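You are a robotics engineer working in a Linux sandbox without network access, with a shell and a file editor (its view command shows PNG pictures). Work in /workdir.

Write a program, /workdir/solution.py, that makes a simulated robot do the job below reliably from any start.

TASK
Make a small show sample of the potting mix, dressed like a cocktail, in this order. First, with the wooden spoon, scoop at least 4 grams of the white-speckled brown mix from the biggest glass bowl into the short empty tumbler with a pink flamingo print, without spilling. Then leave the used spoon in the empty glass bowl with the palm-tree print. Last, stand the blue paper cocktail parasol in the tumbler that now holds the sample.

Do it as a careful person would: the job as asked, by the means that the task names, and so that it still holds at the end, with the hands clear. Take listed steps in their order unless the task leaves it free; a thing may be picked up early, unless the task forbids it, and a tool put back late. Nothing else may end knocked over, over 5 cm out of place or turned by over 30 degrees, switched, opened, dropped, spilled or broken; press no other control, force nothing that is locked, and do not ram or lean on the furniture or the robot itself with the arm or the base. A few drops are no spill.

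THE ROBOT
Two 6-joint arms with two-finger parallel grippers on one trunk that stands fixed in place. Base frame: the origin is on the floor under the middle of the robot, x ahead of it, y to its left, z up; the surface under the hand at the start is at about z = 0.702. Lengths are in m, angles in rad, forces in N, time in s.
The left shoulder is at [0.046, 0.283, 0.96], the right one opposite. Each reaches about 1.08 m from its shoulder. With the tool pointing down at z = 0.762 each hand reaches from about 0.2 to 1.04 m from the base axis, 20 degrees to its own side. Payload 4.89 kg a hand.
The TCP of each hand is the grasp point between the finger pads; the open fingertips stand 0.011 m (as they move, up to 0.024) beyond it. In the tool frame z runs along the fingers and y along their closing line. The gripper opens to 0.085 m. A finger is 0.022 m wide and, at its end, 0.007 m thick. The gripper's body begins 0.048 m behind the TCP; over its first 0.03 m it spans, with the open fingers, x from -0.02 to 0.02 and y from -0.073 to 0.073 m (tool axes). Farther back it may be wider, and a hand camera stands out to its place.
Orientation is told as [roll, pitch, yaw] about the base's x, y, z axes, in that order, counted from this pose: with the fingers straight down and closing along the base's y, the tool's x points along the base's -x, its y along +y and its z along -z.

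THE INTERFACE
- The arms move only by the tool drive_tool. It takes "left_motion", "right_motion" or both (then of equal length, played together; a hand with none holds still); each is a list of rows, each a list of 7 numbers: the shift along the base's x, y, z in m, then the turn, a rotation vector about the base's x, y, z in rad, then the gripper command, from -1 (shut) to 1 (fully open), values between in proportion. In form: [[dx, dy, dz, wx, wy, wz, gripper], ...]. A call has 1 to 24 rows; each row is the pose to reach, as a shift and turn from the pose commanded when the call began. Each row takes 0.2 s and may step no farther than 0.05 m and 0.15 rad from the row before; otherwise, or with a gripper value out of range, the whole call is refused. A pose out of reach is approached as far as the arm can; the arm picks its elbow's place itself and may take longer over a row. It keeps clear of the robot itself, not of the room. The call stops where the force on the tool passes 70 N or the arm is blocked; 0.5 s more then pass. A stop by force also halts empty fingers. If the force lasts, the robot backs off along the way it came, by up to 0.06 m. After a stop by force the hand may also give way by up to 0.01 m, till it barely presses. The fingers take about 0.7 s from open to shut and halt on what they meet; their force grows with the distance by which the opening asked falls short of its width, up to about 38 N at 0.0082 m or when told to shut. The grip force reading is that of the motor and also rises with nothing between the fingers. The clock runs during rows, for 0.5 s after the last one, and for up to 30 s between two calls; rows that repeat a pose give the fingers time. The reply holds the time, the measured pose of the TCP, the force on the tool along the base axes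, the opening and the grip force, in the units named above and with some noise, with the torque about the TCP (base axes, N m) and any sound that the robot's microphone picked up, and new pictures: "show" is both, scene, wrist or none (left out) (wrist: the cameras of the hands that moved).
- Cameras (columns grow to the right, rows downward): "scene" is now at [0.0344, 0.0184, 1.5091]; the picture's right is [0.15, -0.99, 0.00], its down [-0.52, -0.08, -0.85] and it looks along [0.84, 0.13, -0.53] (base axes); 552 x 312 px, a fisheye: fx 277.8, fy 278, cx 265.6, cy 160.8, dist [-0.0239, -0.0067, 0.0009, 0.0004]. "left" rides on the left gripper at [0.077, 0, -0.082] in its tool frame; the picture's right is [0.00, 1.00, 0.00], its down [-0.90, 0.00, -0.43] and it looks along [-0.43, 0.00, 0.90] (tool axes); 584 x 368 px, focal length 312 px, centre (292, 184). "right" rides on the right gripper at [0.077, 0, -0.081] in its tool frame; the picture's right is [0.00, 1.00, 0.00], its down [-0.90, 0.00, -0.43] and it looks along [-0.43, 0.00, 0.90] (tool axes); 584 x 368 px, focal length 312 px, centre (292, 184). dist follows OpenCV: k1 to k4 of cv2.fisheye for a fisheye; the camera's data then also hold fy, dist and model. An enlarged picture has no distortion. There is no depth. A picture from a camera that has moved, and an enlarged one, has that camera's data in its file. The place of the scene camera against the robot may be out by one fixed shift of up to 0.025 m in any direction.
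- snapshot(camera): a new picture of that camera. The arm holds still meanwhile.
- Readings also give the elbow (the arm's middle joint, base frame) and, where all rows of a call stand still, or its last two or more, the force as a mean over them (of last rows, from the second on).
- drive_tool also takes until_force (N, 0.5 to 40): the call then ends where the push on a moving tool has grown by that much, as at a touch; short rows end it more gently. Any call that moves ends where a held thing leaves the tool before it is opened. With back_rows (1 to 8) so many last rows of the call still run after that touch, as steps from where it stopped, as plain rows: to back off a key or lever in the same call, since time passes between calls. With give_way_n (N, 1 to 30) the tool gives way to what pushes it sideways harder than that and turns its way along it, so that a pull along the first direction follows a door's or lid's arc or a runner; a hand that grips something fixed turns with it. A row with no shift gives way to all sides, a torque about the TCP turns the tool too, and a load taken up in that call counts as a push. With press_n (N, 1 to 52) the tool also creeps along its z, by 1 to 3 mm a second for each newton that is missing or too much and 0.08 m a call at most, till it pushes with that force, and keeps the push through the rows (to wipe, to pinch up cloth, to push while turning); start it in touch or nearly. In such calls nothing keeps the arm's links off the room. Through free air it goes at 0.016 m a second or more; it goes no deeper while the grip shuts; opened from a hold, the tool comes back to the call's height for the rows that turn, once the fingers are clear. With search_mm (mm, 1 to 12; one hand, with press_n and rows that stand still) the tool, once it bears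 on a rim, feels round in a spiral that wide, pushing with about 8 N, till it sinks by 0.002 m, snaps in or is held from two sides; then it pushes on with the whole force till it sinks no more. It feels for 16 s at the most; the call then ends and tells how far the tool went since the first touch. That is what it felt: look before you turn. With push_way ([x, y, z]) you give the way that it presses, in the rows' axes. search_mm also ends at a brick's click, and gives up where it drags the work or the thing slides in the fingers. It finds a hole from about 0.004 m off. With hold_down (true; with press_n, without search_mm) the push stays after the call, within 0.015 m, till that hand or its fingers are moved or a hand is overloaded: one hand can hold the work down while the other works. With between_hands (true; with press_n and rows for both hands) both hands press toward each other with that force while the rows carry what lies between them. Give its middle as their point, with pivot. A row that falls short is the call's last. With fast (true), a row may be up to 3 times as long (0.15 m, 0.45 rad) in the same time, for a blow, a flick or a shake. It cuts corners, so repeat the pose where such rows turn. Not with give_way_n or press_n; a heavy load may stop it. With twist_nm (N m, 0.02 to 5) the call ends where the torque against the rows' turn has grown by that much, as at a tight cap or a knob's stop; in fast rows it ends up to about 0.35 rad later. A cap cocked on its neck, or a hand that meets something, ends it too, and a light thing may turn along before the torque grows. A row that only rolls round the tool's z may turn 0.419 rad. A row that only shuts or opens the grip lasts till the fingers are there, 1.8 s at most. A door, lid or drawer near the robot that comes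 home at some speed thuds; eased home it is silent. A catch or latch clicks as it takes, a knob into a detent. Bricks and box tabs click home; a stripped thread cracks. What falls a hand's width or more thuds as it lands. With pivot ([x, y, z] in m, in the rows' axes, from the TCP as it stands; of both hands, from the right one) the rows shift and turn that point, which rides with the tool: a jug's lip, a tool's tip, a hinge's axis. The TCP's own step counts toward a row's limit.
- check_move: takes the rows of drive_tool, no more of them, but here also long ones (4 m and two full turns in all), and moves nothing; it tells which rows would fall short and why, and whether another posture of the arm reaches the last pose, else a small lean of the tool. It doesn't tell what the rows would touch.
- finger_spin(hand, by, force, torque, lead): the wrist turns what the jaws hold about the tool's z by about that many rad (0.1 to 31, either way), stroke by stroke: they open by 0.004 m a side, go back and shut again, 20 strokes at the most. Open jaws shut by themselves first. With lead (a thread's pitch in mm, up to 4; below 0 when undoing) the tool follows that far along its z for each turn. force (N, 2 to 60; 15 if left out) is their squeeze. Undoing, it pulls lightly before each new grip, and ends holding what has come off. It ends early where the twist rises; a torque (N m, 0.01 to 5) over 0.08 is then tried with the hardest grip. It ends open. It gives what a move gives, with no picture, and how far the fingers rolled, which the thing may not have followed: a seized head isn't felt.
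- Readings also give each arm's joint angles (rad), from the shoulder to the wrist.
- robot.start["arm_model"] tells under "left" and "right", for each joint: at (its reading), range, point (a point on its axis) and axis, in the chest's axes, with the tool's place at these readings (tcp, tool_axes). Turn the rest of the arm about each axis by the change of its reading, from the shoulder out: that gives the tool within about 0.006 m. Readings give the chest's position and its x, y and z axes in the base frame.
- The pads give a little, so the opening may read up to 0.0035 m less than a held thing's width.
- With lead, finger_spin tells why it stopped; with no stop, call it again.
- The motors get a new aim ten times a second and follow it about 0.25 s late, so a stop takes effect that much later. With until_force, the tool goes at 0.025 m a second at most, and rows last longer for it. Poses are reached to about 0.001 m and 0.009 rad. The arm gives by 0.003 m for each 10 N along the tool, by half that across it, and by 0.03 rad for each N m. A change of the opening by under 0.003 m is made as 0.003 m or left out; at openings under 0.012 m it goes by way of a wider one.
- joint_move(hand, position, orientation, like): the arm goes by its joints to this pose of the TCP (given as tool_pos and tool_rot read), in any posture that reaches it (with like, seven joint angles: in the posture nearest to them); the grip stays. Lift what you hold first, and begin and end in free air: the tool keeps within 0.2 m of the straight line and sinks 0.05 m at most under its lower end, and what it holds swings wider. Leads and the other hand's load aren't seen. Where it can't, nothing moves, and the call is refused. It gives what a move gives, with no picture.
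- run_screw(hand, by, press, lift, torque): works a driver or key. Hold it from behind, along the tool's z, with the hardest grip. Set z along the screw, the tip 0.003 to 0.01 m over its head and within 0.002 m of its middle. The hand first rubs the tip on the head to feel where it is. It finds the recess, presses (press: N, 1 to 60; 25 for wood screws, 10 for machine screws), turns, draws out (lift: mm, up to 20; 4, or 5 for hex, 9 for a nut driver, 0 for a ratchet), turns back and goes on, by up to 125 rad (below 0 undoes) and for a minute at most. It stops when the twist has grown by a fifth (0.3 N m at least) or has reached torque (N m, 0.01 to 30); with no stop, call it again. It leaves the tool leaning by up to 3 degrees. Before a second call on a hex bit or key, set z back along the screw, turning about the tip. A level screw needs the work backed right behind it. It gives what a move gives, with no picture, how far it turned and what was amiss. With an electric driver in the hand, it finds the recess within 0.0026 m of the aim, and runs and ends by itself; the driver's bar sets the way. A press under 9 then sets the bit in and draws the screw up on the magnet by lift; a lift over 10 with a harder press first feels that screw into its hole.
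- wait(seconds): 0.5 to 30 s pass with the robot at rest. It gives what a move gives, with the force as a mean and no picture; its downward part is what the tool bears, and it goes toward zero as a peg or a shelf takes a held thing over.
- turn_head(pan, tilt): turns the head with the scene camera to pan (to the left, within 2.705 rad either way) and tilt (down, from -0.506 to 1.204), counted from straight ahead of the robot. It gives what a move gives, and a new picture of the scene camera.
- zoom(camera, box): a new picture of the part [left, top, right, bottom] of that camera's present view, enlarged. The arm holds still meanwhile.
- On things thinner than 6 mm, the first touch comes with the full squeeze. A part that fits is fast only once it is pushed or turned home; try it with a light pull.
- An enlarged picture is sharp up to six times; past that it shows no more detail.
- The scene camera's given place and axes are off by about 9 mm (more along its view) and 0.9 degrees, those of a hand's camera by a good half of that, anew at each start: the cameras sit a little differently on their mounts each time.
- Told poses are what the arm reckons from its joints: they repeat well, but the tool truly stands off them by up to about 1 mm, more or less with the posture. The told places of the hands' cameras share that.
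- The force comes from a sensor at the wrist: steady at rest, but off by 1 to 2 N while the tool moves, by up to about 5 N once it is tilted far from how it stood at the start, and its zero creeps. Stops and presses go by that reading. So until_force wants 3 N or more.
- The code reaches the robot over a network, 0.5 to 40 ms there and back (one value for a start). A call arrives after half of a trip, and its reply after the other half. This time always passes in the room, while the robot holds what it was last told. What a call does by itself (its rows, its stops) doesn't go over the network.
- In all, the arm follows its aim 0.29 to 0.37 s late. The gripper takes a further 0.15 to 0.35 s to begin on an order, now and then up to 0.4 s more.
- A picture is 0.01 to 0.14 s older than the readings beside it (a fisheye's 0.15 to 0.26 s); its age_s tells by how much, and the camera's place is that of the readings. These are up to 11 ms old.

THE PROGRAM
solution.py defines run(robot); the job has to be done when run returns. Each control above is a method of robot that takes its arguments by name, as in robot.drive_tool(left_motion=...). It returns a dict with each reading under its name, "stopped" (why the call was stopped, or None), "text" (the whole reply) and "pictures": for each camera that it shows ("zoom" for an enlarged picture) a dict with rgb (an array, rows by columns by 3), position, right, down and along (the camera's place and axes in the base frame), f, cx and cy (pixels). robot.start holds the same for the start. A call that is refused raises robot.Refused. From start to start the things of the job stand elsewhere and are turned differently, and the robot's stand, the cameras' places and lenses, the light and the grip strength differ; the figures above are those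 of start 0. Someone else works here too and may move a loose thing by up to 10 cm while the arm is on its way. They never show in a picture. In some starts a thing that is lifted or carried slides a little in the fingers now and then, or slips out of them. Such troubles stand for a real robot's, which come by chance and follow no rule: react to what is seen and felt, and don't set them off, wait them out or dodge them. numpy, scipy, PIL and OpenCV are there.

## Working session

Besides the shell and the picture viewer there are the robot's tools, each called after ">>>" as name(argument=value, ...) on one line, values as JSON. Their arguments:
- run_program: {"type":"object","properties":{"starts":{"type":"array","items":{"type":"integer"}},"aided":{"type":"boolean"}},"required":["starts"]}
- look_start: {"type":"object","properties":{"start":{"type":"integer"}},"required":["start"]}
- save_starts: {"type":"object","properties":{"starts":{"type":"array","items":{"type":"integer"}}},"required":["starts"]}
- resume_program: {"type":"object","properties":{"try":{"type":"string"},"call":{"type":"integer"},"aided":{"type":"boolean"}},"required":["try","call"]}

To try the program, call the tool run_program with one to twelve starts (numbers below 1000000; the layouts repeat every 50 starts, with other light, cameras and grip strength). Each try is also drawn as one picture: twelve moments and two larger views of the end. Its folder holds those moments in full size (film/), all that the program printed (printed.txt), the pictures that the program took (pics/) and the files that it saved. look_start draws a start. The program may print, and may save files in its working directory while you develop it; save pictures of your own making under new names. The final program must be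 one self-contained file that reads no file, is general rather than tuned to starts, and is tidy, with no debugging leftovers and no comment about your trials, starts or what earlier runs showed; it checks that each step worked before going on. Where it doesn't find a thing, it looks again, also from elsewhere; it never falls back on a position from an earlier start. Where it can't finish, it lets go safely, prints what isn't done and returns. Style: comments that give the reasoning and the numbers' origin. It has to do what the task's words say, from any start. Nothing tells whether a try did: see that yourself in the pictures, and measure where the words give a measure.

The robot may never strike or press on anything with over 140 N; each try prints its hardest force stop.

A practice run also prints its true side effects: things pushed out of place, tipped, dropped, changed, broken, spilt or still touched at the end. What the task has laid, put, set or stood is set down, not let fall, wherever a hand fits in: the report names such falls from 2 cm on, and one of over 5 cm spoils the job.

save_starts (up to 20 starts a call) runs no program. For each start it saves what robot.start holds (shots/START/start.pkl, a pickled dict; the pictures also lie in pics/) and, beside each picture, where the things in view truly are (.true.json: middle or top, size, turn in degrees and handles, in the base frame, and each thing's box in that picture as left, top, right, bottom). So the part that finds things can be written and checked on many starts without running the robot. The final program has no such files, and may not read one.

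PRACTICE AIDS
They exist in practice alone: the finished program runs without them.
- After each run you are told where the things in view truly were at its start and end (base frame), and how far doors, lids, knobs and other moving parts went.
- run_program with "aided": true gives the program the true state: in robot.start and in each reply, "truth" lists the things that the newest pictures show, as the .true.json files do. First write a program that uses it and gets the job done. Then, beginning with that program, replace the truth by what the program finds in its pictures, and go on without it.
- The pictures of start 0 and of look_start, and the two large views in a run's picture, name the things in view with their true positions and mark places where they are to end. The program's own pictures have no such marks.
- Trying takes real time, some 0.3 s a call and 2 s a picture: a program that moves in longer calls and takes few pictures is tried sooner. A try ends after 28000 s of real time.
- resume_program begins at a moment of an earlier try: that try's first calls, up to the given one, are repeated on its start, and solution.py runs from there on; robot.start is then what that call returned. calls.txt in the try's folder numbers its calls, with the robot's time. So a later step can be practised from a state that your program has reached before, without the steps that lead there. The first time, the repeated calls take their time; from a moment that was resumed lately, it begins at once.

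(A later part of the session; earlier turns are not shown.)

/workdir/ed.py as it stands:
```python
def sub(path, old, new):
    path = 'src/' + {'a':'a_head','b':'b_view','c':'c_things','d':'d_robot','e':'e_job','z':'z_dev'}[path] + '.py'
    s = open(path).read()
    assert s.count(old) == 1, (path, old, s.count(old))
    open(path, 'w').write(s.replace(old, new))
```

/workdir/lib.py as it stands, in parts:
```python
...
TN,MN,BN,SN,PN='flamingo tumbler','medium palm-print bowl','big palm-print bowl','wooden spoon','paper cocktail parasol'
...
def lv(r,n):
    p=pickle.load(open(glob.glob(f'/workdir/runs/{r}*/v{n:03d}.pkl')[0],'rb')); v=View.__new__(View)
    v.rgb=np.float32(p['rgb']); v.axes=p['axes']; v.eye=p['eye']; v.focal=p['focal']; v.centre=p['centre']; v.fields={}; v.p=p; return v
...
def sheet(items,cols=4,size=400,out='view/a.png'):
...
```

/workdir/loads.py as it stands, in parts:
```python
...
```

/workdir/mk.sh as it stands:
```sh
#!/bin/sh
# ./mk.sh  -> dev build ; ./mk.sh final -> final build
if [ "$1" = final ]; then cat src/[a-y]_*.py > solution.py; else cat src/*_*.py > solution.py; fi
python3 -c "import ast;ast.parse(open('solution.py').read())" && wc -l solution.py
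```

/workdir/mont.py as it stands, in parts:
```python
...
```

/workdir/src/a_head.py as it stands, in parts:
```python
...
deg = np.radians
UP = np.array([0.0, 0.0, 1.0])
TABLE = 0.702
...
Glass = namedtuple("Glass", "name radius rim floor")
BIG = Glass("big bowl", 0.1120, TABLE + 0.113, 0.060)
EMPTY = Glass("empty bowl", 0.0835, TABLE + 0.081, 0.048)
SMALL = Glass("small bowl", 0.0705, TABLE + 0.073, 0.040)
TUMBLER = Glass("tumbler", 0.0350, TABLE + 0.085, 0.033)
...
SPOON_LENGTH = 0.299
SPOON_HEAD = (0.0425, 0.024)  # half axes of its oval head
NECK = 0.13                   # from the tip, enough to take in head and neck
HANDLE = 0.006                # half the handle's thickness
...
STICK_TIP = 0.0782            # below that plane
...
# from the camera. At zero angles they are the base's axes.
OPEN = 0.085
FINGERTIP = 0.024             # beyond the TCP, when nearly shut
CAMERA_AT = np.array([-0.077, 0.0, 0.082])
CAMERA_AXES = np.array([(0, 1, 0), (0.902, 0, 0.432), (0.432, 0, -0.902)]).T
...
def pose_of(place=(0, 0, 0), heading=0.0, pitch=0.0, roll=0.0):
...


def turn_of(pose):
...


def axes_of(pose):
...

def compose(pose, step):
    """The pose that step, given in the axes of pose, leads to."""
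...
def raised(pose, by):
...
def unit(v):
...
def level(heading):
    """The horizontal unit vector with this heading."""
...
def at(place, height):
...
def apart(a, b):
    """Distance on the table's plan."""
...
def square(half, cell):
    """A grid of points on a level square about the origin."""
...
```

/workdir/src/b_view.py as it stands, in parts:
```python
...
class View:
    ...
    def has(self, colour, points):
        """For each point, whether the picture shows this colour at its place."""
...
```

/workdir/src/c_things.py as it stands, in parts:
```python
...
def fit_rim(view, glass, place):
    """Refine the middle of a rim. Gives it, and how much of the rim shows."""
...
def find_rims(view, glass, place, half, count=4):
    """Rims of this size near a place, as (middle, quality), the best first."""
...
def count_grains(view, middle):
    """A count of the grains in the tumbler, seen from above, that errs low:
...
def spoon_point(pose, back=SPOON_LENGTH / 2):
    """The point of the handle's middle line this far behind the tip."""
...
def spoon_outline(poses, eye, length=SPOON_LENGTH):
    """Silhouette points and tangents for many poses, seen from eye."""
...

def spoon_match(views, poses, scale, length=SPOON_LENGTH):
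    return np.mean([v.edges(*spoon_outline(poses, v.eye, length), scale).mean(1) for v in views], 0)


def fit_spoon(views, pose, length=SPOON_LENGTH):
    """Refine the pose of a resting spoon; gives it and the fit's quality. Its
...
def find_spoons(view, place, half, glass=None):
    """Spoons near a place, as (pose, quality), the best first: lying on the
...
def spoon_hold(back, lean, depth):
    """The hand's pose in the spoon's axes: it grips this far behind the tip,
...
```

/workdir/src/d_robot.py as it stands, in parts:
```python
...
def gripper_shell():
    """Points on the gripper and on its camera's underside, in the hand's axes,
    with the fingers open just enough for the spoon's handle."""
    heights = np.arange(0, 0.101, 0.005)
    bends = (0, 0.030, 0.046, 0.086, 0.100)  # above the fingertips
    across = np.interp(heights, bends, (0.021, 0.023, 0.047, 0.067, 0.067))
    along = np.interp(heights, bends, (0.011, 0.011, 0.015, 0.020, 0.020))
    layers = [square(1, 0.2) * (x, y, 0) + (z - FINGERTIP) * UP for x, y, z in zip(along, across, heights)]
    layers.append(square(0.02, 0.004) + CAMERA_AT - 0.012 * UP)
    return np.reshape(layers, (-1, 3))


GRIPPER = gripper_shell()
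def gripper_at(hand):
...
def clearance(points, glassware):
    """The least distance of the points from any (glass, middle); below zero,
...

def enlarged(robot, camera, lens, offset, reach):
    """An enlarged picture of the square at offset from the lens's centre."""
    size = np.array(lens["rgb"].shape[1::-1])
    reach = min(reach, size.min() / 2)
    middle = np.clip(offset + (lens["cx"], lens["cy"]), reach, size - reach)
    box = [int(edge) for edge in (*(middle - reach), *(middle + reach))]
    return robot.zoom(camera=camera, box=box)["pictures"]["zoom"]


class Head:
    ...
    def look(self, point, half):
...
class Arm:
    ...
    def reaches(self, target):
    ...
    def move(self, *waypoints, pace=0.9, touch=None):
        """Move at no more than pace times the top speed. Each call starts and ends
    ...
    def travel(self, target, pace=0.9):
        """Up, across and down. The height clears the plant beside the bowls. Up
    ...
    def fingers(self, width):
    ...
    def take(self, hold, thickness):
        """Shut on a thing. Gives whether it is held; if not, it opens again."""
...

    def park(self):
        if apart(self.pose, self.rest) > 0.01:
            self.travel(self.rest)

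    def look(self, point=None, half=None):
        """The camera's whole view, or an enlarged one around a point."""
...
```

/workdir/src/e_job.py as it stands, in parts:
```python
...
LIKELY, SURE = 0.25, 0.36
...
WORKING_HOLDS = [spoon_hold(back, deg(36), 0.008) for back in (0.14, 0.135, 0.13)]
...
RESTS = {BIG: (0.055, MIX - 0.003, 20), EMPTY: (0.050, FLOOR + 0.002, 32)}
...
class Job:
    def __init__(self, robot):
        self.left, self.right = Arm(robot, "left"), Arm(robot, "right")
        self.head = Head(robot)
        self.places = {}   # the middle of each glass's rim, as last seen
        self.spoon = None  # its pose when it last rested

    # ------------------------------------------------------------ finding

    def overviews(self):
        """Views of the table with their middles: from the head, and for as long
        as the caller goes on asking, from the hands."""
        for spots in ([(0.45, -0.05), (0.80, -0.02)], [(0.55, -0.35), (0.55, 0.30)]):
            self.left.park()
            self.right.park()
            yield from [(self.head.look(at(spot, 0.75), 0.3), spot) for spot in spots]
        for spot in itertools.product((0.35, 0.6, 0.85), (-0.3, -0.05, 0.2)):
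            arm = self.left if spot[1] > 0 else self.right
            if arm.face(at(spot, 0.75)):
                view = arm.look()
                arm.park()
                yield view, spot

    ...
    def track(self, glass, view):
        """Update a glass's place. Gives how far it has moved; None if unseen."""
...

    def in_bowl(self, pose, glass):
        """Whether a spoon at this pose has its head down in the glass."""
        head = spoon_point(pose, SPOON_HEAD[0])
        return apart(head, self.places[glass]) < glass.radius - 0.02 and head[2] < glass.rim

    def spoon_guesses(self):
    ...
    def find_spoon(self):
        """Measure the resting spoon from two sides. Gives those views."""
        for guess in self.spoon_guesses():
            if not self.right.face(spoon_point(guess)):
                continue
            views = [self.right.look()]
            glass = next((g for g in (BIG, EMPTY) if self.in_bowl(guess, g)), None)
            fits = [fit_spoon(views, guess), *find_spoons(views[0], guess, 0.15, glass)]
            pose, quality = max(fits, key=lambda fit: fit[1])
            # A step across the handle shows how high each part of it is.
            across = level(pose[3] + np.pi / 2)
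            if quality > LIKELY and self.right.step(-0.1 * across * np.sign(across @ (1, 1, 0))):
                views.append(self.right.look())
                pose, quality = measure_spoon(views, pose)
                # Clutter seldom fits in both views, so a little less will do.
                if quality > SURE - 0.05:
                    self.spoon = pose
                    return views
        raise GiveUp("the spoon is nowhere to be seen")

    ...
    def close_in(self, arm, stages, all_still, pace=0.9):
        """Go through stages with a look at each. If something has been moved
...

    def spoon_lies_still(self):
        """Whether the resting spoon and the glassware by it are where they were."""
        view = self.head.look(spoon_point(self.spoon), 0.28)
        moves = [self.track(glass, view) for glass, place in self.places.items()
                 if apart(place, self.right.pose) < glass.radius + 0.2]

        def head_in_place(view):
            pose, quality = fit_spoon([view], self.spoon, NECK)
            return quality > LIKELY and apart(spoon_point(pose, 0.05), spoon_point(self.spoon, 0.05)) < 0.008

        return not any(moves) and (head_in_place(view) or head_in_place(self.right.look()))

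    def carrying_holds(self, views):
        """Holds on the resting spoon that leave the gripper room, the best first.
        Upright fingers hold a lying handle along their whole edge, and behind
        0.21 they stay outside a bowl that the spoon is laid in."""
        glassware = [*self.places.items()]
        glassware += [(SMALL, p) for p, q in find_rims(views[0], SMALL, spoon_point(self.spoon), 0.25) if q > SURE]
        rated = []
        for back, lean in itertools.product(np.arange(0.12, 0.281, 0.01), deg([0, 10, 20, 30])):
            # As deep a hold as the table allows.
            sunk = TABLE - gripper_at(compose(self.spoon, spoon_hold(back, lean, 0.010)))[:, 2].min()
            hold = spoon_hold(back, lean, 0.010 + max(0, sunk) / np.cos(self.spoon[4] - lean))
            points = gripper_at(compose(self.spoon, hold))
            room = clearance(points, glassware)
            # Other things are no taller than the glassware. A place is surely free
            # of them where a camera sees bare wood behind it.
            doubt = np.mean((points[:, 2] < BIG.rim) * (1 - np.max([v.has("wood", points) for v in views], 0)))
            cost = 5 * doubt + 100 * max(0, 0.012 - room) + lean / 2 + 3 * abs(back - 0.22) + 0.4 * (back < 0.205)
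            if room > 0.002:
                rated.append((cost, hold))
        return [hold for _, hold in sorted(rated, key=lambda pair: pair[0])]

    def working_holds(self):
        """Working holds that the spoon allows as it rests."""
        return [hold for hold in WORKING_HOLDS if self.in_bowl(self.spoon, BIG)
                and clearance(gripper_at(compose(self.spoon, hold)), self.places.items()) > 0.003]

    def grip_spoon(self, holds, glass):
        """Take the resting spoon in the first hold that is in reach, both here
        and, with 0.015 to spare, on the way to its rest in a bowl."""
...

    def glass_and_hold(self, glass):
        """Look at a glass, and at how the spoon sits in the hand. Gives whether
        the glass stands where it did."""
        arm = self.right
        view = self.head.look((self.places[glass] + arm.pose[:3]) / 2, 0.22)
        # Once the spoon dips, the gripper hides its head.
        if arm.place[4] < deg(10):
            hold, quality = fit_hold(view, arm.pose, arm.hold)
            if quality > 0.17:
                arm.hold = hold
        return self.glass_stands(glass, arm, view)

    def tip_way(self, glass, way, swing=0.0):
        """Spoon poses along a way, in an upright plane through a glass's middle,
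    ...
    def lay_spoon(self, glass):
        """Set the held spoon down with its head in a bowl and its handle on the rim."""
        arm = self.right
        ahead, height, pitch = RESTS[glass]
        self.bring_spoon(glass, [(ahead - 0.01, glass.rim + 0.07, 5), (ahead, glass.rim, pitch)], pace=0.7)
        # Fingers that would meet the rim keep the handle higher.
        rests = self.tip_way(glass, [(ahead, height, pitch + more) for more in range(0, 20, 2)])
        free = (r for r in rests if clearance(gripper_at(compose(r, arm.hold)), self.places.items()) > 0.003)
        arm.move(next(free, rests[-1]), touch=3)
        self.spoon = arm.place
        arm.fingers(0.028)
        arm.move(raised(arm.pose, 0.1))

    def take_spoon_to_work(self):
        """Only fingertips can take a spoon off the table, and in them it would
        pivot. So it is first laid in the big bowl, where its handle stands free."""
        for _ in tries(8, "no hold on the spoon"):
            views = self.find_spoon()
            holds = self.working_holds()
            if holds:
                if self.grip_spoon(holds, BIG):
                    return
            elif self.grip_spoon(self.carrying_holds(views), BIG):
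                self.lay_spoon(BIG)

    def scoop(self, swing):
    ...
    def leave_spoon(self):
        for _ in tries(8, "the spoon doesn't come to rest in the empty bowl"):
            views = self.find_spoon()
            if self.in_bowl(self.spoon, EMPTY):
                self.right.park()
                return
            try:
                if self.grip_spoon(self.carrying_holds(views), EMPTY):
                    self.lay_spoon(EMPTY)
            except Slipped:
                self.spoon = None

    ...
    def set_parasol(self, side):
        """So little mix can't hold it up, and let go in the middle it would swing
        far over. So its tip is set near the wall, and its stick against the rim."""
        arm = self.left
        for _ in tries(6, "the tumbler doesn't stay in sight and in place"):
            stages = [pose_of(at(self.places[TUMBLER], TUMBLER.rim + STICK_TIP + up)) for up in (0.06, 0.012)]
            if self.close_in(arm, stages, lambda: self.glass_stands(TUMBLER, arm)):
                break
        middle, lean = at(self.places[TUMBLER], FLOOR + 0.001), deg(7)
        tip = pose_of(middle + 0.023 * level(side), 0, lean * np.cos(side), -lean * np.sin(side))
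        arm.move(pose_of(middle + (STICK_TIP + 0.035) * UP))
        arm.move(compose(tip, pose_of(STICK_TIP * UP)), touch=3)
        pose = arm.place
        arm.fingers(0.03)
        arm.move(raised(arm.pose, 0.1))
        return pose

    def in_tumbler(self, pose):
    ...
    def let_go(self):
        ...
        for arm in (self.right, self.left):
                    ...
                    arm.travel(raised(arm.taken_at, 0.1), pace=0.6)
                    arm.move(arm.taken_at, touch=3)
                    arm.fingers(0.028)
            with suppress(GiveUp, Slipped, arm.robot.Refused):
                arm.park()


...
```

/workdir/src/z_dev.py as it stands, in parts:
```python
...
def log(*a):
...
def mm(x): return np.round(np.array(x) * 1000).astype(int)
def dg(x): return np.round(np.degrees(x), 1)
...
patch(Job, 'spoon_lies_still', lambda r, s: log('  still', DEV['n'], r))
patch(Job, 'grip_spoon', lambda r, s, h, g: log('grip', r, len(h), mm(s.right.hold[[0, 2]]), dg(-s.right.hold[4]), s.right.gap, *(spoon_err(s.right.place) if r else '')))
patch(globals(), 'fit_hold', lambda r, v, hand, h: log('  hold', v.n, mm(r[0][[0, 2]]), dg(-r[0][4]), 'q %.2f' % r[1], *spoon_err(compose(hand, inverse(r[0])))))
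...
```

View /workdir/view/a.png

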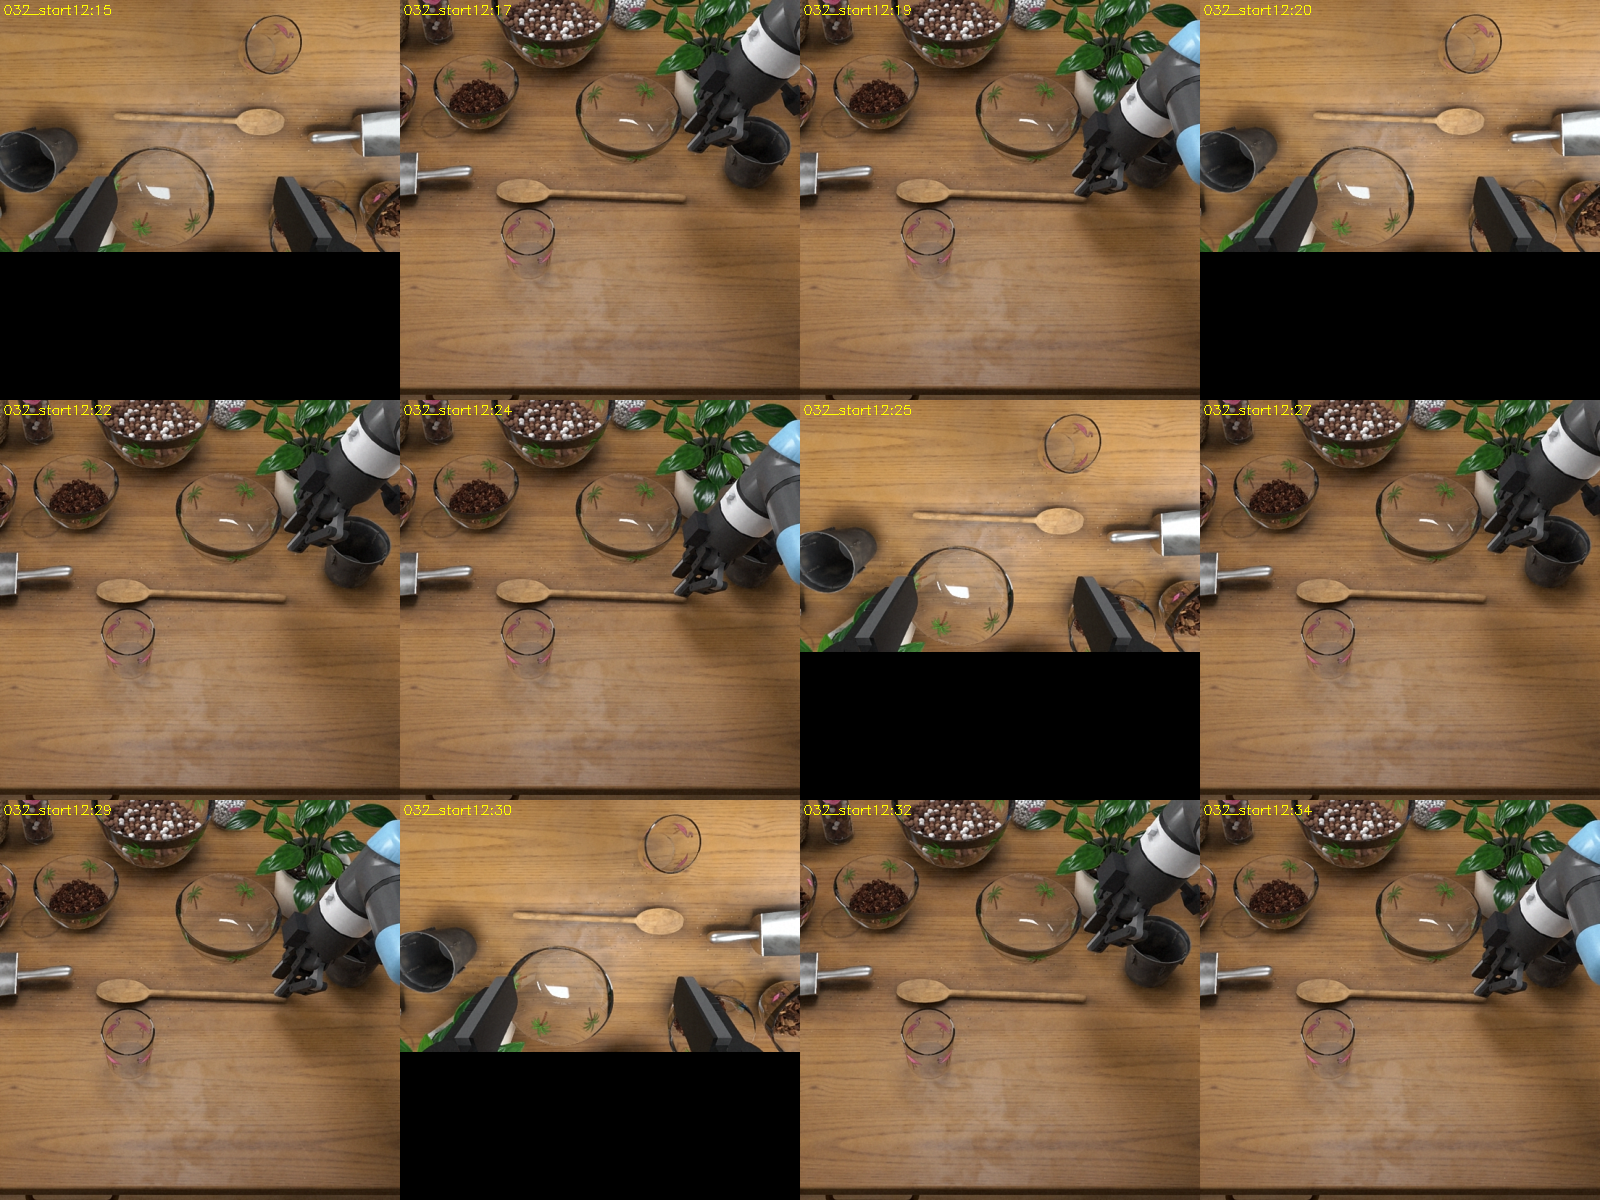

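```bash
cd /workdir && cat > t.py <<'EOF'
exec(open('loads.py').read().split("if __name__")[0])
v=lv('032_start12',10)
for k,t in v.p['truth'].items(): print(k,t['centre'],t.get('size'))
import json
for s in range(20):
    f=glob.glob(f'shots/{s}/**/*scene*.true.json',recursive=True)
    if not f: continue
    T=json.load(open(f[0])); T=T if isinstance(T,list) else T.get('things',T)
    g=lambda n:min([t for t in T if t['name']==n],key=lambda t:t['centre'][0],default=None)
    sp,b,tu=g(SN),g(MN),g(TN)
    print(s,sp and (sp['centre'][:2],sp.get('turn')),b and b['centre'][:2],tu and tu['centre'][:2])
EOF
python3 t.py; grep -h MOVED runs/024*/log.txt | grep -v -e stirrer -e straw -e lay_spoon | cut -c1-130; grep -c . runs/024*/log.txt
```

```text
wooden spoon [0.545, -0.065, 0.71] [0.299, 0.048, 0.016]
big palm-print bowl [0.9, -0.006, 0.758] [0.227, 0.227, 0.113]
flamingo tumbler [0.432, 0.031, 0.745] [0.073, 0.071, 0.085]
medium palm-print bowl [0.675, -0.075, 0.742] [0.17, 0.17, 0.081]
paper cocktail parasol [0.921, 0.219, 0.83] [0.067, 0.067, 0.1]
small flamingo bowl [0.71, 0.295, 0.738] [0.144, 0.144, 0.073]
plain glass tumbler [0.615, 0.425, 0.745] [0.073, 0.071, 0.085]
palm-print tumbler [0.74, 0.435, 0.745] [0.073, 0.071, 0.085]
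flour scoop [0.565, 0.23, 0.723] [0.219, 0.075, 0.041]
small palm-print bowl [0.725, 0.125, 0.738] [0.144, 0.144, 0.073]
potted tradescantia [0.909, 0.358, 0.863] [0.268, 0.2, 0.323]
tall flamingo glass [0.929, 0.22, 0.782] [0.062, 0.06, 0.16]
small nursery pot [0.595, -0.32, 0.744] [0.095, 0.095, 0.085]
potted climbing plant [0.79, -0.27, 0.815] [0.302, 0.312, 0.226]
kitchen scale tare button [0.549, -0.58, 0.721] None
left table drawer [0.455, 0.107, 0.597] None
flamingo tumbler2 [0.979, -0.16, 0.745] [0.073, 0.071, 0.085]
spotted paper straw [0.942, 0.215, 0.825] [0.007, 0.006, 0.23]
flamingo stirrer [0.938, 0.229, 0.808] [0.021, 0.006, 0.196]
kitchen scale [0.635, -0.525, 0.711] [0.17, 0.22, 0.018]
right table drawer [0.455, -0.488, 0.597] None
0 ([0.545, -0.165], None) [0.675, -0.175] [0.387, -0.022]
1 ([0.545, -0.115], None) [0.675, -0.125] [0.391, 0.049]
2 ([0.595, -0.165], None) [0.725, -0.175] [0.448, 0.01]
3 ([0.421, -0.089], None) [0.625, -0.175] [0.283, -0.039]
4 ([0.595, -0.115], None) [0.725, -0.125] [0.426, 0.004]
5 ([0.545, -0.115], None) [0.675, -0.125] [0.413, -0.037]
6 ([0.595, -0.065], None) [0.725, -0.075] [0.491, 0.088]
7 ([0.569, -0.176], None) [0.725, -0.175] [0.384, -0.041]
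8 ([0.505, -0.204], None) [0.675, -0.175] [0.387, -0.084]
9 ([0.545, -0.065], None) [0.675, -0.075] [0.4, 0.021]
10 ([0.495, -0.115], None) [0.625, -0.125] [0.402, 0.018]
11 ([0.495, -0.115], None) [0.625, -0.125] [0.284, 0.03]
12 ([0.545, -0.065], None) [0.675, -0.075] [0.432, 0.031]
13 ([0.495, -0.165], None) [0.625, -0.175] [0.287, -0.025]
14 ([0.545, -0.165], None) [0.675, -0.175] [0.406, -0.078]
15 ([0.545, -0.165], None) [0.675, -0.175] [0.37, -0.064]
16 ([0.545, -0.115], None) [0.675, -0.125] [0.434, 0.053]
17 ([0.545, -0.165], None) [0.675, -0.175] [0.442, -0.047]
18 ([0.545, -0.165], None) [0.675, -0.175] [0.331, -0.028]
19 ([0.495, -0.165], None) [0.625, -0.175] [0.308, -0.058]
226.4    * MOVED paper cocktail parasol [-17   0  -8] tilt 28 stand_parasol>set_parasol
341.4    * MOVED paper cocktail parasol [-16   2  -8] tilt 27 stand_parasol>set_parasol
220.3    * MOVED paper cocktail parasol [-8  0 -3] tilt 12 stand_parasol>set_parasol
221.7    * MOVED paper cocktail parasol [-8  0 -3] tilt 24 stand_parasol>set_parasol
 54.4    * MOVED wooden spoon [5 0 0] tilt 10 fill_tumbler>take_spoon_to_work>grip_spoon
231.7    * MOVED paper cocktail parasol [-4  0 -4] tilt 9 stand_parasol>set_parasol
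 53.2    * MOVED wooden spoon [5 0 0] tilt 3 fill_tumbler>take_spoon_to_work>grip_spoon
231.3    * MOVED paper cocktail parasol [-4  0 -1] tilt 8 stand_parasol>set_parasol
runs/024_start10/log.txt:76
runs/024_start11/log.txt:120
runs/024_start14/log.txt:81
runs/024_start2/log.txt:81
runs/024_start7/log.txt:88
runs/024_start8/log.txt:77
```

```bash
cd /workdir && cat > t.py <<'EOF'
exec(open('loads.py').read().split("if __name__")[0])
rng=np.random.default_rng(0)
POT=Glass('pot',0.047,TABLE+0.085,0.03)
ext=np.reshape([square(1,0.2)*(0.038,0.04,0)+(z-FINGERTIP)*UP for z in np.arange(0.11,0.16,0.01)],(-1,3))
ext=ext[np.hypot(ext[:,0],ext[:,1])<0.042]
G=np.vstack([GRIPPER,ext])
def ga(h): return h[:3]+turn_of(h).apply(G)
def holds(spoon,gl,backs,leans,rolls):
    out=[]
    for back,lean,roll in itertools.product(backs,deg(leans),deg(rolls)):
        def H(d): return compose(pose_of(roll=roll),spoon_hold(back,lean,d))
        sunk=TABLE-ga(compose(spoon,H(0.01)))[:,2].min()
        h=H(0.01+max(0,sunk)/np.cos(lean))
        out.append(clearance(ga(compose(spoon,h)),gl))
    return max(out)
res=[]
for k in range(150):
    sp=np.array([0.545,-0.165,TABLE+HANDLE]); b=np.array([0.675,-0.175,0]); t=np.array([rng.uniform(0.33,0.445),rng.uniform(-0.085,0.0),0]); pot=np.array([0.595,-0.42,0]); sm=np.array([0.725,0.025,0])
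    d=rng.uniform(0.05,0.10)*level(rng.uniform(0,6.283)); w=k%3
    if w==0: sp=sp+d
    if w==1: b=b+d
    if w==2: t=t+d
    spoon=compose(pose_of(sp,deg(88)),pose_of((0.1495,0,0)))
    P=spoon_outline(spoon[None],np.array([.5,-.1,2]))[0][0]
    if np.min(np.linalg.norm(P[:,:2]-b[:2],axis=1))<0.06 or np.min(np.linalg.norm(P[:,:2]-t[:2],axis=1))<0.036 or np.min(np.linalg.norm(P[:,:2]-pot[:2],axis=1))<0.04 or apart(b,sm)<0.155 or apart(b,t)<0.12: continue
    gl=[(EMPTY,b),(TUMBLER,t),(POT,pot),(SMALL,sm)]
    B=np.arange(0.12,0.281,0.01)
    r=[holds(spoon,gl,B,[0,10,20,30],[0])]
    if r[0]<0.006: r+=[holds(spoon,gl,np.arange(0.10,0.281,0.01),[-20,-10,0,10,20,30],[0]),holds(spoon,gl,B,[0,10,20,30],[-12,12])]; print(w,mm(d[:2]),mm(r))
    res.append((w,r[0]))
res=np.array(res)
for w in range(3): print(w,(res[:,0]==w).sum(),((res[:,0]==w)&(res[:,1]<0.002)).sum())
EOF
python3 t.py
```

```text
1 [-48.1 -25.9] [-2.5  5.4  7.1]
0 [58.6 50.1] [-5.  10.  -2.3]
0 [62.2 31.1] [-3.1  5.4 -2.4]
1 [-61.  -36.7] [-4.4 10.9  2.2]
0 [55.3 57. ] [-5.1 13.5 -1.5]
1 [-52.2 -68.2] [ 1.7 41.5  9.7]
1 [-20.7 -57.9] [ 2.7 45.3 16.6]
1 [-39.3 -45.3] [-4.1 11.3  4. ]
0 [54.2 27.7] [-3.   5.2  1.3]
0 [38.7 66.2] [ 2.9 19.4 13.4]
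1 [-47.2 -26.7] [-2.6  6.4  7.1]
0 38 4
1 34 5
2 49 0
```

```bash
cd /workdir && cat > t.py <<'EOF'
exec(open('loads.py').read().split("if __name__")[0])
from multiprocessing import Pool
def one(f):
    r=f.split('/')[1]; n=int(f[-7:-4]); p=pickle.load(open(f,'rb'))
    if 'spoon_lies_still' not in p['stack'] or p['cam']!='head' or SN not in p['truth']: return
    v=lv(r,n); sp=p['spoon']; t=p['truth'][SN]
    moved=np.linalg.norm(np.array(t['centre'])-spoon_point(sp))
    o=[moved*1000, sp[4]>0.1]
    for L in (NECK,SPOON_LENGTH):
        pose,q=fit_spoon([v],sp,L)
        d=[(spoon_point(pose,b)-spoon_point(sp,b))@axes_of(sp) for b in (0.05,0.2)]
        o+=[q,abs(d[0][0])*1000,abs(d[0][1])*1000,abs(d[1][1])*1000]
    # what a moved spoon would give: test at shifted places
    rng=np.random.default_rng(n); 
    s2=sp+pose_of(rng.uniform(0.03,0.08)*level(rng.uniform(0,6.28)))
    pose,q=fit_spoon([v],s2); d=[(spoon_point(pose,b)-spoon_point(s2,b))@axes_of(s2) for b in (0.05,0.2)]
    o+=[q,abs(d[0][0])*1000,abs(d[0][1])*1000,abs(d[1][1])*1000]
    return r,n,o
R=[x for x in Pool(4).map(one,sorted(glob.glob('runs/0[23][24]_*/v*.pkl'))) if x]
A=np.array([x[2] for x in R]); print(len(A))
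st=A[:,0]<15
for name,m in (('table',st&(A[:,1]==0)),('bowl',st&(A[:,1]==1))):
    print(name,m.sum()); print(np.percentile(A[m][:,2:],[0,2,10,50,90,98,100],axis=0).round(2))
print(A[~st].round(2))
EOF
time python3 t.py
```

```text
265
table 69
[[ 0.15  0.01  0.19  0.06  0.16  0.01  0.41  0.08  0.04  0.34  0.04  0.05]
 [ 0.2   0.07  0.35  0.66  0.19  0.05  0.46  1.51  0.07  0.6   0.12  0.13]
 [ 0.4   0.34  0.76  4.41  0.44  0.44  0.7   3.52  0.08  2.08  2.01  2.7 ]
 [ 0.57  1.07  1.29 10.94  0.56  1.13  1.23  8.33  0.26 10.38  6.25 22.06]
 [ 0.6   2.58  3.38 12.36  0.59  2.52  3.48 10.07  0.42 35.89 17.4  33.85]
 [ 0.6  36.74 10.15 12.81  0.61 33.69 12.31 22.34  0.57 50.37 28.46 41.6 ]
 [ 0.61 47.42 12.22 13.17  0.62 47.45 12.68 38.91  0.57 50.88 32.25 44.39]]
bowl 181
[[ 0.    0.    0.    0.    0.    0.    0.    0.   -0.03  0.    0.    0.  ]
 [ 0.13  0.23  0.06  0.21  0.11  0.13  0.22  0.14  0.    0.26  0.18  0.27]
 [ 0.26  0.71  0.37  0.75  0.3   0.73  0.74  0.41  0.04  1.46  1.52  1.4 ]
 [ 0.43  2.86  1.94  5.06  0.42  2.65  2.35  1.72  0.16  6.67  6.36 10.07]
 [ 0.56  6.    4.18 27.09  0.51  5.    4.9   3.82  0.21 16.08 14.99 30.95]
 [ 0.64 10.61 12.38 36.37  0.55  5.73 14.19  4.91  0.27 22.75 24.13 42.69]
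 [ 0.67 12.04 15.63 49.94  0.56  7.58 25.47 22.4   0.41 38.77 40.86 47.46]]
[[24.7   0.    0.59  2.21  4.75  6.09  0.6   2.09  4.98  7.66  0.27  7.13 11.11  7.99]
 [24.7   0.    0.59  2.02  4.86  6.35  0.59  2.03  5.01  7.46  0.1   3.11 13.32 13.1 ]
 [24.7   0.    0.59  2.15  4.83  6.62  0.59  2.02  4.98  7.29  0.59 11.72 35.26 32.8 ]
 [20.89  0.    0.6   2.38  3.89  2.17  0.61  2.51  3.82  2.92  0.28  6.39 11.2  12.25]
 [20.89  0.    0.6   2.26  3.9   2.1   0.61  2.21  3.92  2.2   0.1   9.49 14.84 17.53]
 [20.89  0.    0.6   2.2   3.84  0.77  0.61  2.09  3.94  2.37  0.08  7.34  8.12  5.73]
 [26.67  0.    0.58  2.25  5.25  7.11  0.6   2.07  5.26  7.12  0.27  6.33 10.96  7.98]
 [26.67  0.    0.62  1.49  6.22 18.34  0.6   1.82  5.26  7.12  0.1   2.69 13.67 13.52]
 [26.67  0.    0.62  1.37  6.19 18.01  0.6   1.82  5.14  7.    0.6  12.23 34.95 33.09]
 [25.53  0.    0.51  2.09  2.38  3.71  0.56  1.9   2.43  7.17  0.31  3.19  9.88 20.16]
 [25.53  0.    0.5   1.9   2.39  3.57  0.56  2.03  2.37  6.82  0.11 18.86  9.86  7.93]
 [25.53  0.    0.49  1.53  2.02  4.39  0.54  1.85  2.37  6.82  0.54 12.13 37.85 33.25]
 [58.61  0.    0.56 46.04  0.26  1.31  0.58 46.16  0.22  0.15  0.18 13.2   8.63 35.84]
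 [60.21  0.    0.6   4.89  8.33 19.87  0.57  5.04  8.08 17.    0.05  4.1   4.13  8.63]
 [51.35  0.    0.59  0.59  3.83 15.97  0.57  0.4   3.55 12.99  0.06  3.56  2.75  4.18]]
real	0m20.951s
user	0m34.301s
sys	0m4.508s
```

```bash
cd /workdir && cat > t.py <<'EOF'
exec(open('loads.py').read().split("if __name__")[0])
from multiprocessing import Pool
def test(v,sp,glass):
    head=spoon_point(sp,SPOON_HEAD[0])
    fits=[fit_spoon([v],sp),*find_spoons(v,head,0.11,glass)]
    near=[q for p,q in fits if apart(spoon_point(p,SPOON_HEAD[0]),head)<0.015]
    far=[q for p,q in fits if apart(spoon_point(p,SPOON_HEAD[0]),head)>=0.015]
    return [max(near,default=0),max(far,default=0)]
def one(f):
    r=f.split('/')[1]; n=int(f[-7:-4]); p=pickle.load(open(f,'rb'))
    if 'spoon_lies_still' not in p['stack'] or p['cam']!='head' or SN not in p['truth']: return
    v=lv(r,n); sp=p['spoon']; t=p['truth'][SN]
    moved=np.linalg.norm(np.array(t['centre'])-spoon_point(sp))
    glass=BIG if sp[4]>0.1 else None
    rng=np.random.default_rng(n); t0=time.time()
    s2=sp+pose_of(rng.uniform(0.03,0.1)*level(rng.uniform(0,6.28)))
    return r,n,[moved*1000, sp[4]>0.1]+test(v,sp,glass)+test(v,s2,glass)+[(time.time()-t0)/2]
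R=[x for x in Pool(4).map(one,sorted(glob.glob('runs/0[23][24]_*/v*.pkl'))) if x]
A=np.array([x[2] for x in R]); print(len(A), A[:,-1].mean())
st=A[:,0]<15
for name,m in (('table',st&(A[:,1]==0)),('bowl',st&(A[:,1]==1))):
    B=A[m]; print(name,m.sum(),'false moved',(B[:,3]>np.maximum(SURE,B[:,2]+0.1)).sum(),'missed',(B[:,5]<=np.maximum(SURE,B[:,4]+0.1)).sum())
print([(x[0],x[1],np.round(x[2][:4],2).tolist()) for x in R if x[2][3]>max(SURE-0.05,x[2][2])])
EOF
time python3 t.py
```

```text
265 0.9144004992718967
table 69 false moved 5 missed 0
bowl 181 false moved 1 missed 122
[('032_start1', 10, [2.83, 0.0, 0.0, 0.56]), ('032_start1', 11, [2.83, 0.0, 0.0, 0.56]), ('032_start1', 12, [58.61, 0.0, 0.0, 0.58]), ('032_start1', 16, [3.13, 0.0, 0.16, 0.6]), ('032_start1', 17, [3.13, 0.0, 0.22, 0.57]), ('032_start1', 18, [3.13, 0.0, 0.0, 0.57]), ('032_start1', 23, [4.63, 1.0, 0.0, 0.32]), ('032_start1', 28, [5.19, 1.0, 0.0, 0.32]), ('032_start1', 40, [4.43, 1.0, 0.0, 0.41])]
real	2m10.096s
user	4m4.985s
sys	0m3.885s
```

```bash
cd /workdir && sed -i "s#p=pickle.load(open(glob.glob(f'/workdir/runs/{r}\*/v{n:03d}.pkl')\[0\],'rb'))#p=pickle.load(open(sorted(glob.glob(f'/workdir/runs/{r}*/v{n:03d}.pkl'),key=len)[0],'rb'))#" lib.py && grep -n "key=len" lib.py | cut -c1-60; sed -n '/^ 5[0-9]/,/^11[0-9]/p' runs/032_start9/log.txt | cut -c1-160 | head -40; cat > t.py <<'EOF'
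exec(open('loads.py').read().split("if __name__")[0])
sheet([('032_start9',n) for n in (17,18,19,20,21,22,23,24)],cols=4,size=400)
EOF
python3 t.py
```

```text
24:    p=pickle.load(open(sorted(glob.glob(f'/workdir/runs/{
 50.7    * MOVED wooden spoon [-16  -6   0] tilt 0 fill_tumbler>take_spoon_to_work>grip_spoon
 50.7    stop: stopped in row 2 (right hand): the force fill_tumbler>take_spoon_to_work>grip_spoon
 57.0 grip False 30 [0 0] -0.0 0.0281
 66.9 spoon 13 [470  63 708] [95.2  0. ] q 0.50 err c [-1, 2, 0] h [0, 3, 0]
 75.8   track 15 tumbler 0.0 q 0.70 [1 0]
 75.8   track 15 empty bowl 0.0 q 0.53 [2 0]
 75.8   still 15 True
 76.9   track 16 tumbler 0.0 q 0.70 [1 0]
 76.9   track 16 empty bowl 0.0 q 0.62 [2 0]
 76.9   still 16 True
 78.0   track 17 tumbler 0.0 q 0.70 [1 0]
 78.0   track 17 empty bowl 0.0 q 0.66 [2 0]
 78.0   still 17 True
 80.3    stop: stopped in row 2 (right hand): the force fill_tumbler>take_spoon_to_work>grip_spoon
 83.1 grip True 68 [-220   18] 0.0 0.0125 err c [0, 0, -3] h [0, 1, -2]
 84.6    stop: stopped in row 5 (right hand): the held  fill_tumbler>take_spoon_to_work>lay_spoon>bring_spoon>close_in
 88.4   track 18 tumbler 0.0 q 0.74 [1 0]
 92.3 count 19 0.1
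107.5 spoon 22 [473  62 708] [95.3  0. ] q 0.47 err c [0, 2, 0] h [1, 2, 0]
116.2   track 24 tumbler 0.0 q 0.71 [1 0]
```

View /workdir/view/a.png

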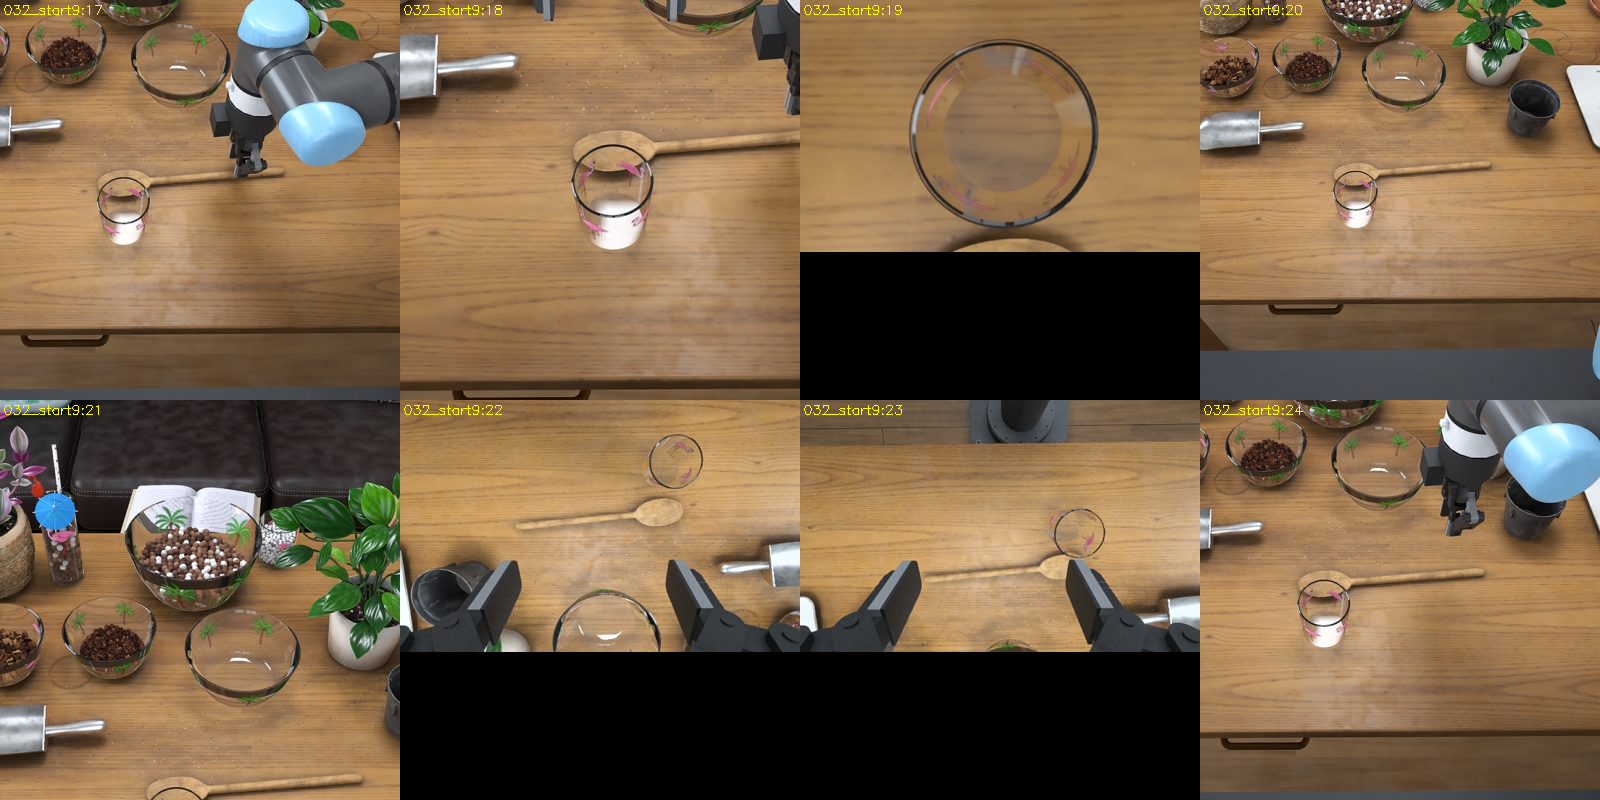

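```bash
cd /workdir && python3 - <<'EOF'
from ed import sub
sub('d', '''    heights = np.arange(0, 0.101, 0.005)
    bends = (0, 0.030, 0.046, 0.086, 0.100)  # above the fingertips
    across = np.interp(heights, bends, (0.021, 0.023, 0.047, 0.067, 0.067))
    along = np.interp(heights, bends, (0.011, 0.011, 0.015, 0.020, 0.020))
''', '''    heights = np.arange(0, 0.141, 0.005)
    bends = (0, 0.030, 0.046, 0.086, 0.100, 0.110)  # above the fingertips
    across = np.interp(heights, bends, (0.021, 0.023, 0.047, 0.067, 0.067, 0.038))
    along = np.interp(heights, bends, (0.011, 0.011, 0.015, 0.020, 0.020, 0.038))
''')
sub('d', '''def enlarged(robot''', '''def crowding(points, glassware, views):
    """A cost for bringing these points among the things on the table; endless if
    they meet a glass. Other things are no taller than the glassware, and a place
    is surely free of them where a camera sees bare wood behind it."""
    room = clearance(points, glassware)
    doubt = np.mean((points[:, 2] < BIG.rim) * (1 - np.max([v.has("wood", points) for v in views], 0)))
    return 7 * doubt + 100 * max(0, 0.012 - room) if room > 0.002 else np.inf


def enlarged(robot''')
sub('d', '''    def park(self):
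''', '''    def put(self, place):
        """Set the held thing down from above, let go of it and rise."""
        self.move(place, touch=3)
        place = self.place
        self.fingers(AJAR)
        self.move(raised(self.pose, 0.1))
        return place

    def park(self):
''')
sub('a', '''OPEN = 0.085
''', '''OPEN = 0.085
AJAR = 0.028                  # enough to pass over the spoon's handle
''')
s = open('src/e_job.py').read()
a = s.index('    def spoon_lies_still(self):'); b = s.index('    def glass_and_hold(self, glass):')
s = s[:a] + '''    def spoon_lies_still(self):
        """Whether the resting spoon and the glassware by it are where they were. The
        gripper may hide them, so only what is plainly seen elsewhere has moved."""
        view = self.head.look(spoon_point(self.spoon), 0.28)
        if any([self.track(glass, view) for glass, place in self.places.items()
                if apart(place, self.right.pose) < glass.radius + 0.2]):
            return False

        def shift(pose):
            return apart(spoon_point(pose, SPOON_HEAD[0]), spoon_point(self.spoon, SPOON_HEAD[0]))

        pose, quality = fit_spoon([view], self.spoon)
        if quality < LIKELY or shift(pose) > 0.012:
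            pose, quality = find_spoons(view, self.spoon, 0.15, self.bowl_with(self.spoon))[0]
        return quality < SURE or shift(pose) < 0.012

    def glassware_by_spoon(self, view):
        small = find_rims(view, SMALL, spoon_point(self.spoon), 0.25)
        return [*self.places.items(), *((SMALL, place) for place, quality in small if quality > SURE)]

    def carrying_holds(self, glassware, views):
        """Holds on the resting spoon that leave the gripper room, the best first.
        Upright fingers hold a lying handle along their whole edge, and behind
        0.21 they stay outside a bowl that the spoon is laid in."""
        rated = []
        for back, lean in itertools.product(np.arange(0.10, 0.281, 0.01), deg(np.arange(-20, 31, 10))):
            # As deep a hold as the table allows.
            sunk = TABLE - gripper_at(compose(self.spoon, spoon_hold(back, lean, 0.010)))[:, 2].min()
            hold = spoon_hold(back, lean, 0.010 + max(0, sunk) / np.cos(self.spoon[4] - lean))
            points = gripper_at(compose(self.spoon, hold))
            cost = (crowding(points, glassware, views) + max(lean / 2, -lean) + 3 * abs(back - 0.22)
                    + 0.4 * (back < 0.205) + sum(np.linalg.norm(points.mean(0) - b) < 0.02 for b in self.blocked))
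            if cost < np.inf:
                rated.append((cost, hold))
        rated.sort(key=lambda pair: pair[0])
        return [hold for cost, hold in rated if cost < rated[0][0] + 0.7]

    def working_holds(self):
        """Working holds that the spoon allows as it rests."""
        return [hold for hold in WORKING_HOLDS if self.bowl_with(self.spoon) is BIG
                and clearance(gripper_at(compose(self.spoon, hold)), self.places.items()) > 0.003]

    def first_in_reach(self, holds, *glasses):
        """The first hold in which the arm reaches over the spoon and, with 0.015 to
        spare, over its rest in these bowls."""
        poses = [raised(self.spoon, 0.14)]
        for glass in glasses:
            ahead, _, pitch = RESTS[glass]
            poses += self.tip_way(glass, [(ahead + 0.015, glass.rim, pitch)])
        return next((h for h in holds if all(self.right.reaches(compose(p, h)) for p in poses)), None)

    def grip_spoon(self, hold):
        """Gives whether the spoon is in the hand."""
        arm = self.right
        grip = compose(self.spoon, hold)
        arm.width = AJAR
        if not self.close_in(arm, [raised(grip, up) for up in (0.14, 0.08, 0.03)], self.spoon_lies_still):
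            return False
        # Over the table the fingertips feel for it, then rise by what they gain
        # in length as they shut.
        on_table = gripper_at(grip)[:, 2].min() < TABLE + 0.003
        if not arm.move(raised(grip, -0.005 * on_table), touch=4):
            arm.move(raised(arm.pose, 0.002))
        if arm.pose[2] > grip[2] + 0.007:
            self.blocked.append(gripper_at(grip).mean(0))
        elif self.spoon_lies_still() and arm.take(hold, 2 * HANDLE):
            return True
        arm.move(raised(grip, 0.14))
        return False

    def carry_spoon(self, views, glass):
        """Take the resting spoon to a bowl. If it lies so hemmed in that no hold
        suits both ends of the way, it is only moved to where there is more room."""
        arm, glassware = self.right, self.glassware_by_spoon(views[0])
        holds = self.carrying_holds(glassware, views)
        through = self.first_in_reach(holds, glass)
        hold = self.first_in_reach(holds) if through is None else through
        if hold is None or not self.grip_spoon(hold):
            return
        if self.bowl_with(self.spoon) is None:
            self.draw_spoon_out(glassware)
        if through is not None:
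            return self.lay_spoon(glass)

        def cost(pose):
            hands = [gripper_at(compose(pose, h)) for h in (hold, spoon_hold(0.22, 0, 0.02))]
            return crowding(np.vstack([spoon_rim(pose), *hands]), glassware, views)

        flat = pose_of(at(self.spoon, TABLE + HANDLE), self.spoon[3])
        aside = min((flat + pose_of(shift) for shift in square(0.08, 0.02).reshape(-1, 3)), key=cost)
        arm.travel(raised(aside, 0.03), pace=0.7)
        self.spoon = arm.put(aside)

    def draw_spoon_out(self, glassware):
        """Lifted from under a bowl's flare, the spoon would shove the bowl."""
        for glass, middle in glassware:
            nearest = min(spoon_rim(self.right.place) - middle, key=lambda offset: np.hypot(*offset[:2]))
            under = glass.radius + 0.003 - np.hypot(*nearest[:2])
            if 0 < under < glass.radius - glass.floor and nearest[2] < -0.04:
                self.right.move(self.right.place + pose_of(under * unit(at(nearest, 0)) + 0.003 * UP), touch=4)

''' + s[b:]
open('src/e_job.py','w').write(s)
sub('e', '''    def in_bowl(self, pose, glass):
        """Whether a spoon at this pose has its head down in the glass."""
        head = spoon_point(pose, SPOON_HEAD[0])
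        return apart(head, self.places[glass]) < glass.radius - 0.02 and head[2] < glass.rim
''', '''    def bowl_with(self, pose):
        """The bowl that a spoon at this pose leans in, if any."""
        head = spoon_point(pose, SPOON_HEAD[0])
        return next((glass for glass in (BIG, EMPTY) if apart(head, self.places[glass]) < glass.radius - 0.02
                     and head[2] < glass.rim and pose[4] > deg(8)), None)
''')
sub('e', '''            glass = next((g for g in (BIG, EMPTY) if self.in_bowl(guess, g)), None)
            fits = [fit_spoon(views, guess), *find_spoons(views[0], guess, 0.15, glass)]
''', '''            fits = [fit_spoon(views, guess), *find_spoons(views[0], guess, 0.15, self.bowl_with(guess))]
''')
sub('e', '''        arm.move(next(free, rests[-1]), touch=3)
        self.spoon = arm.place
        arm.fingers(0.028)
        arm.move(raised(arm.pose, 0.1))
''', '''        self.spoon = arm.put(next(free, rests[-1]))
''')
sub('e', '''            holds = self.working_holds()
            if holds:
                if self.grip_spoon(holds, BIG):
                    return
            elif self.grip_spoon(self.carrying_holds(views), BIG):
                self.lay_spoon(BIG)
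''', '''            hold = self.first_in_reach(self.working_holds(), BIG)
            if hold is None:
                self.carry_spoon(views, BIG)
            elif self.grip_spoon(hold):
                return
''')
sub('e', '''            if self.in_bowl(self.spoon, EMPTY):''', '''            if self.bowl_with(self.spoon) is EMPTY:''')
sub('e', '''                if self.grip_spoon(self.carrying_holds(views), EMPTY):
                    self.lay_spoon(EMPTY)
''', '''                self.carry_spoon(views, EMPTY)
''')
sub('e', '''        self.spoon = None  # its pose when it last rested
''', '''        self.spoon = None  # its pose when it last rested
        self.blocked = []  # places that the gripper found taken by something
''')
sub('e', '''        tip = pose_of(middle + 0.023 * level(side)''', '''        tip = pose_of(middle + 0.020 * level(side)''')
sub('e', '''        arm.move(compose(tip, pose_of(STICK_TIP * UP)), touch=3)
        pose = arm.place
        arm.fingers(0.03)
        arm.move(raised(arm.pose, 0.1))
        return pose
''', '''        return arm.put(compose(tip, pose_of(STICK_TIP * UP)))
''')
sub('e', '''                    arm.move(arm.taken_at, touch=3)
                    arm.fingers(0.028)
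''', '''                    arm.put(arm.taken_at)
''')
sub('e', '''                self.left.park()
                return count_grains(view, fit_rim(view, TUMBLER, self.places[TUMBLER])[0])
''', '''                self.places[TUMBLER], _ = fit_rim(view, TUMBLER, self.places[TUMBLER])
                self.left.park()
                return count_grains(view, self.places[TUMBLER])
''')
sub('c', '''def spoon_match(views''', '''def spoon_rim(pose):
    """Points round the spoon as seen from above."""
    return spoon_outline(pose[None], pose[:3] + UP)[0][0]


def spoon_match(views''')
sub('z', "lambda r, s, h, g: log('grip', r, len(h), ", "lambda r, s, h: log('grip', r, mm(h[[0, 2]]), dg(-h[4]), ")
EOF
grep -n "in_bowl\|0\.028" src/*.py; ./mk.sh
```

```text
src/a_head.py:51:AJAR = 0.028                  # enough to pass over the spoon's handle
src/e_job.py:32:    (0.005, -0.028, 60), (0.001, -0.030, 70), (-0.004, -0.032, 82))]
src/z_dev.py:53:    return '' if c is None else mm((c - pose[:3]) @ axes_of(pose) + [0, 0, 0.0282])
1303 solution.py
```

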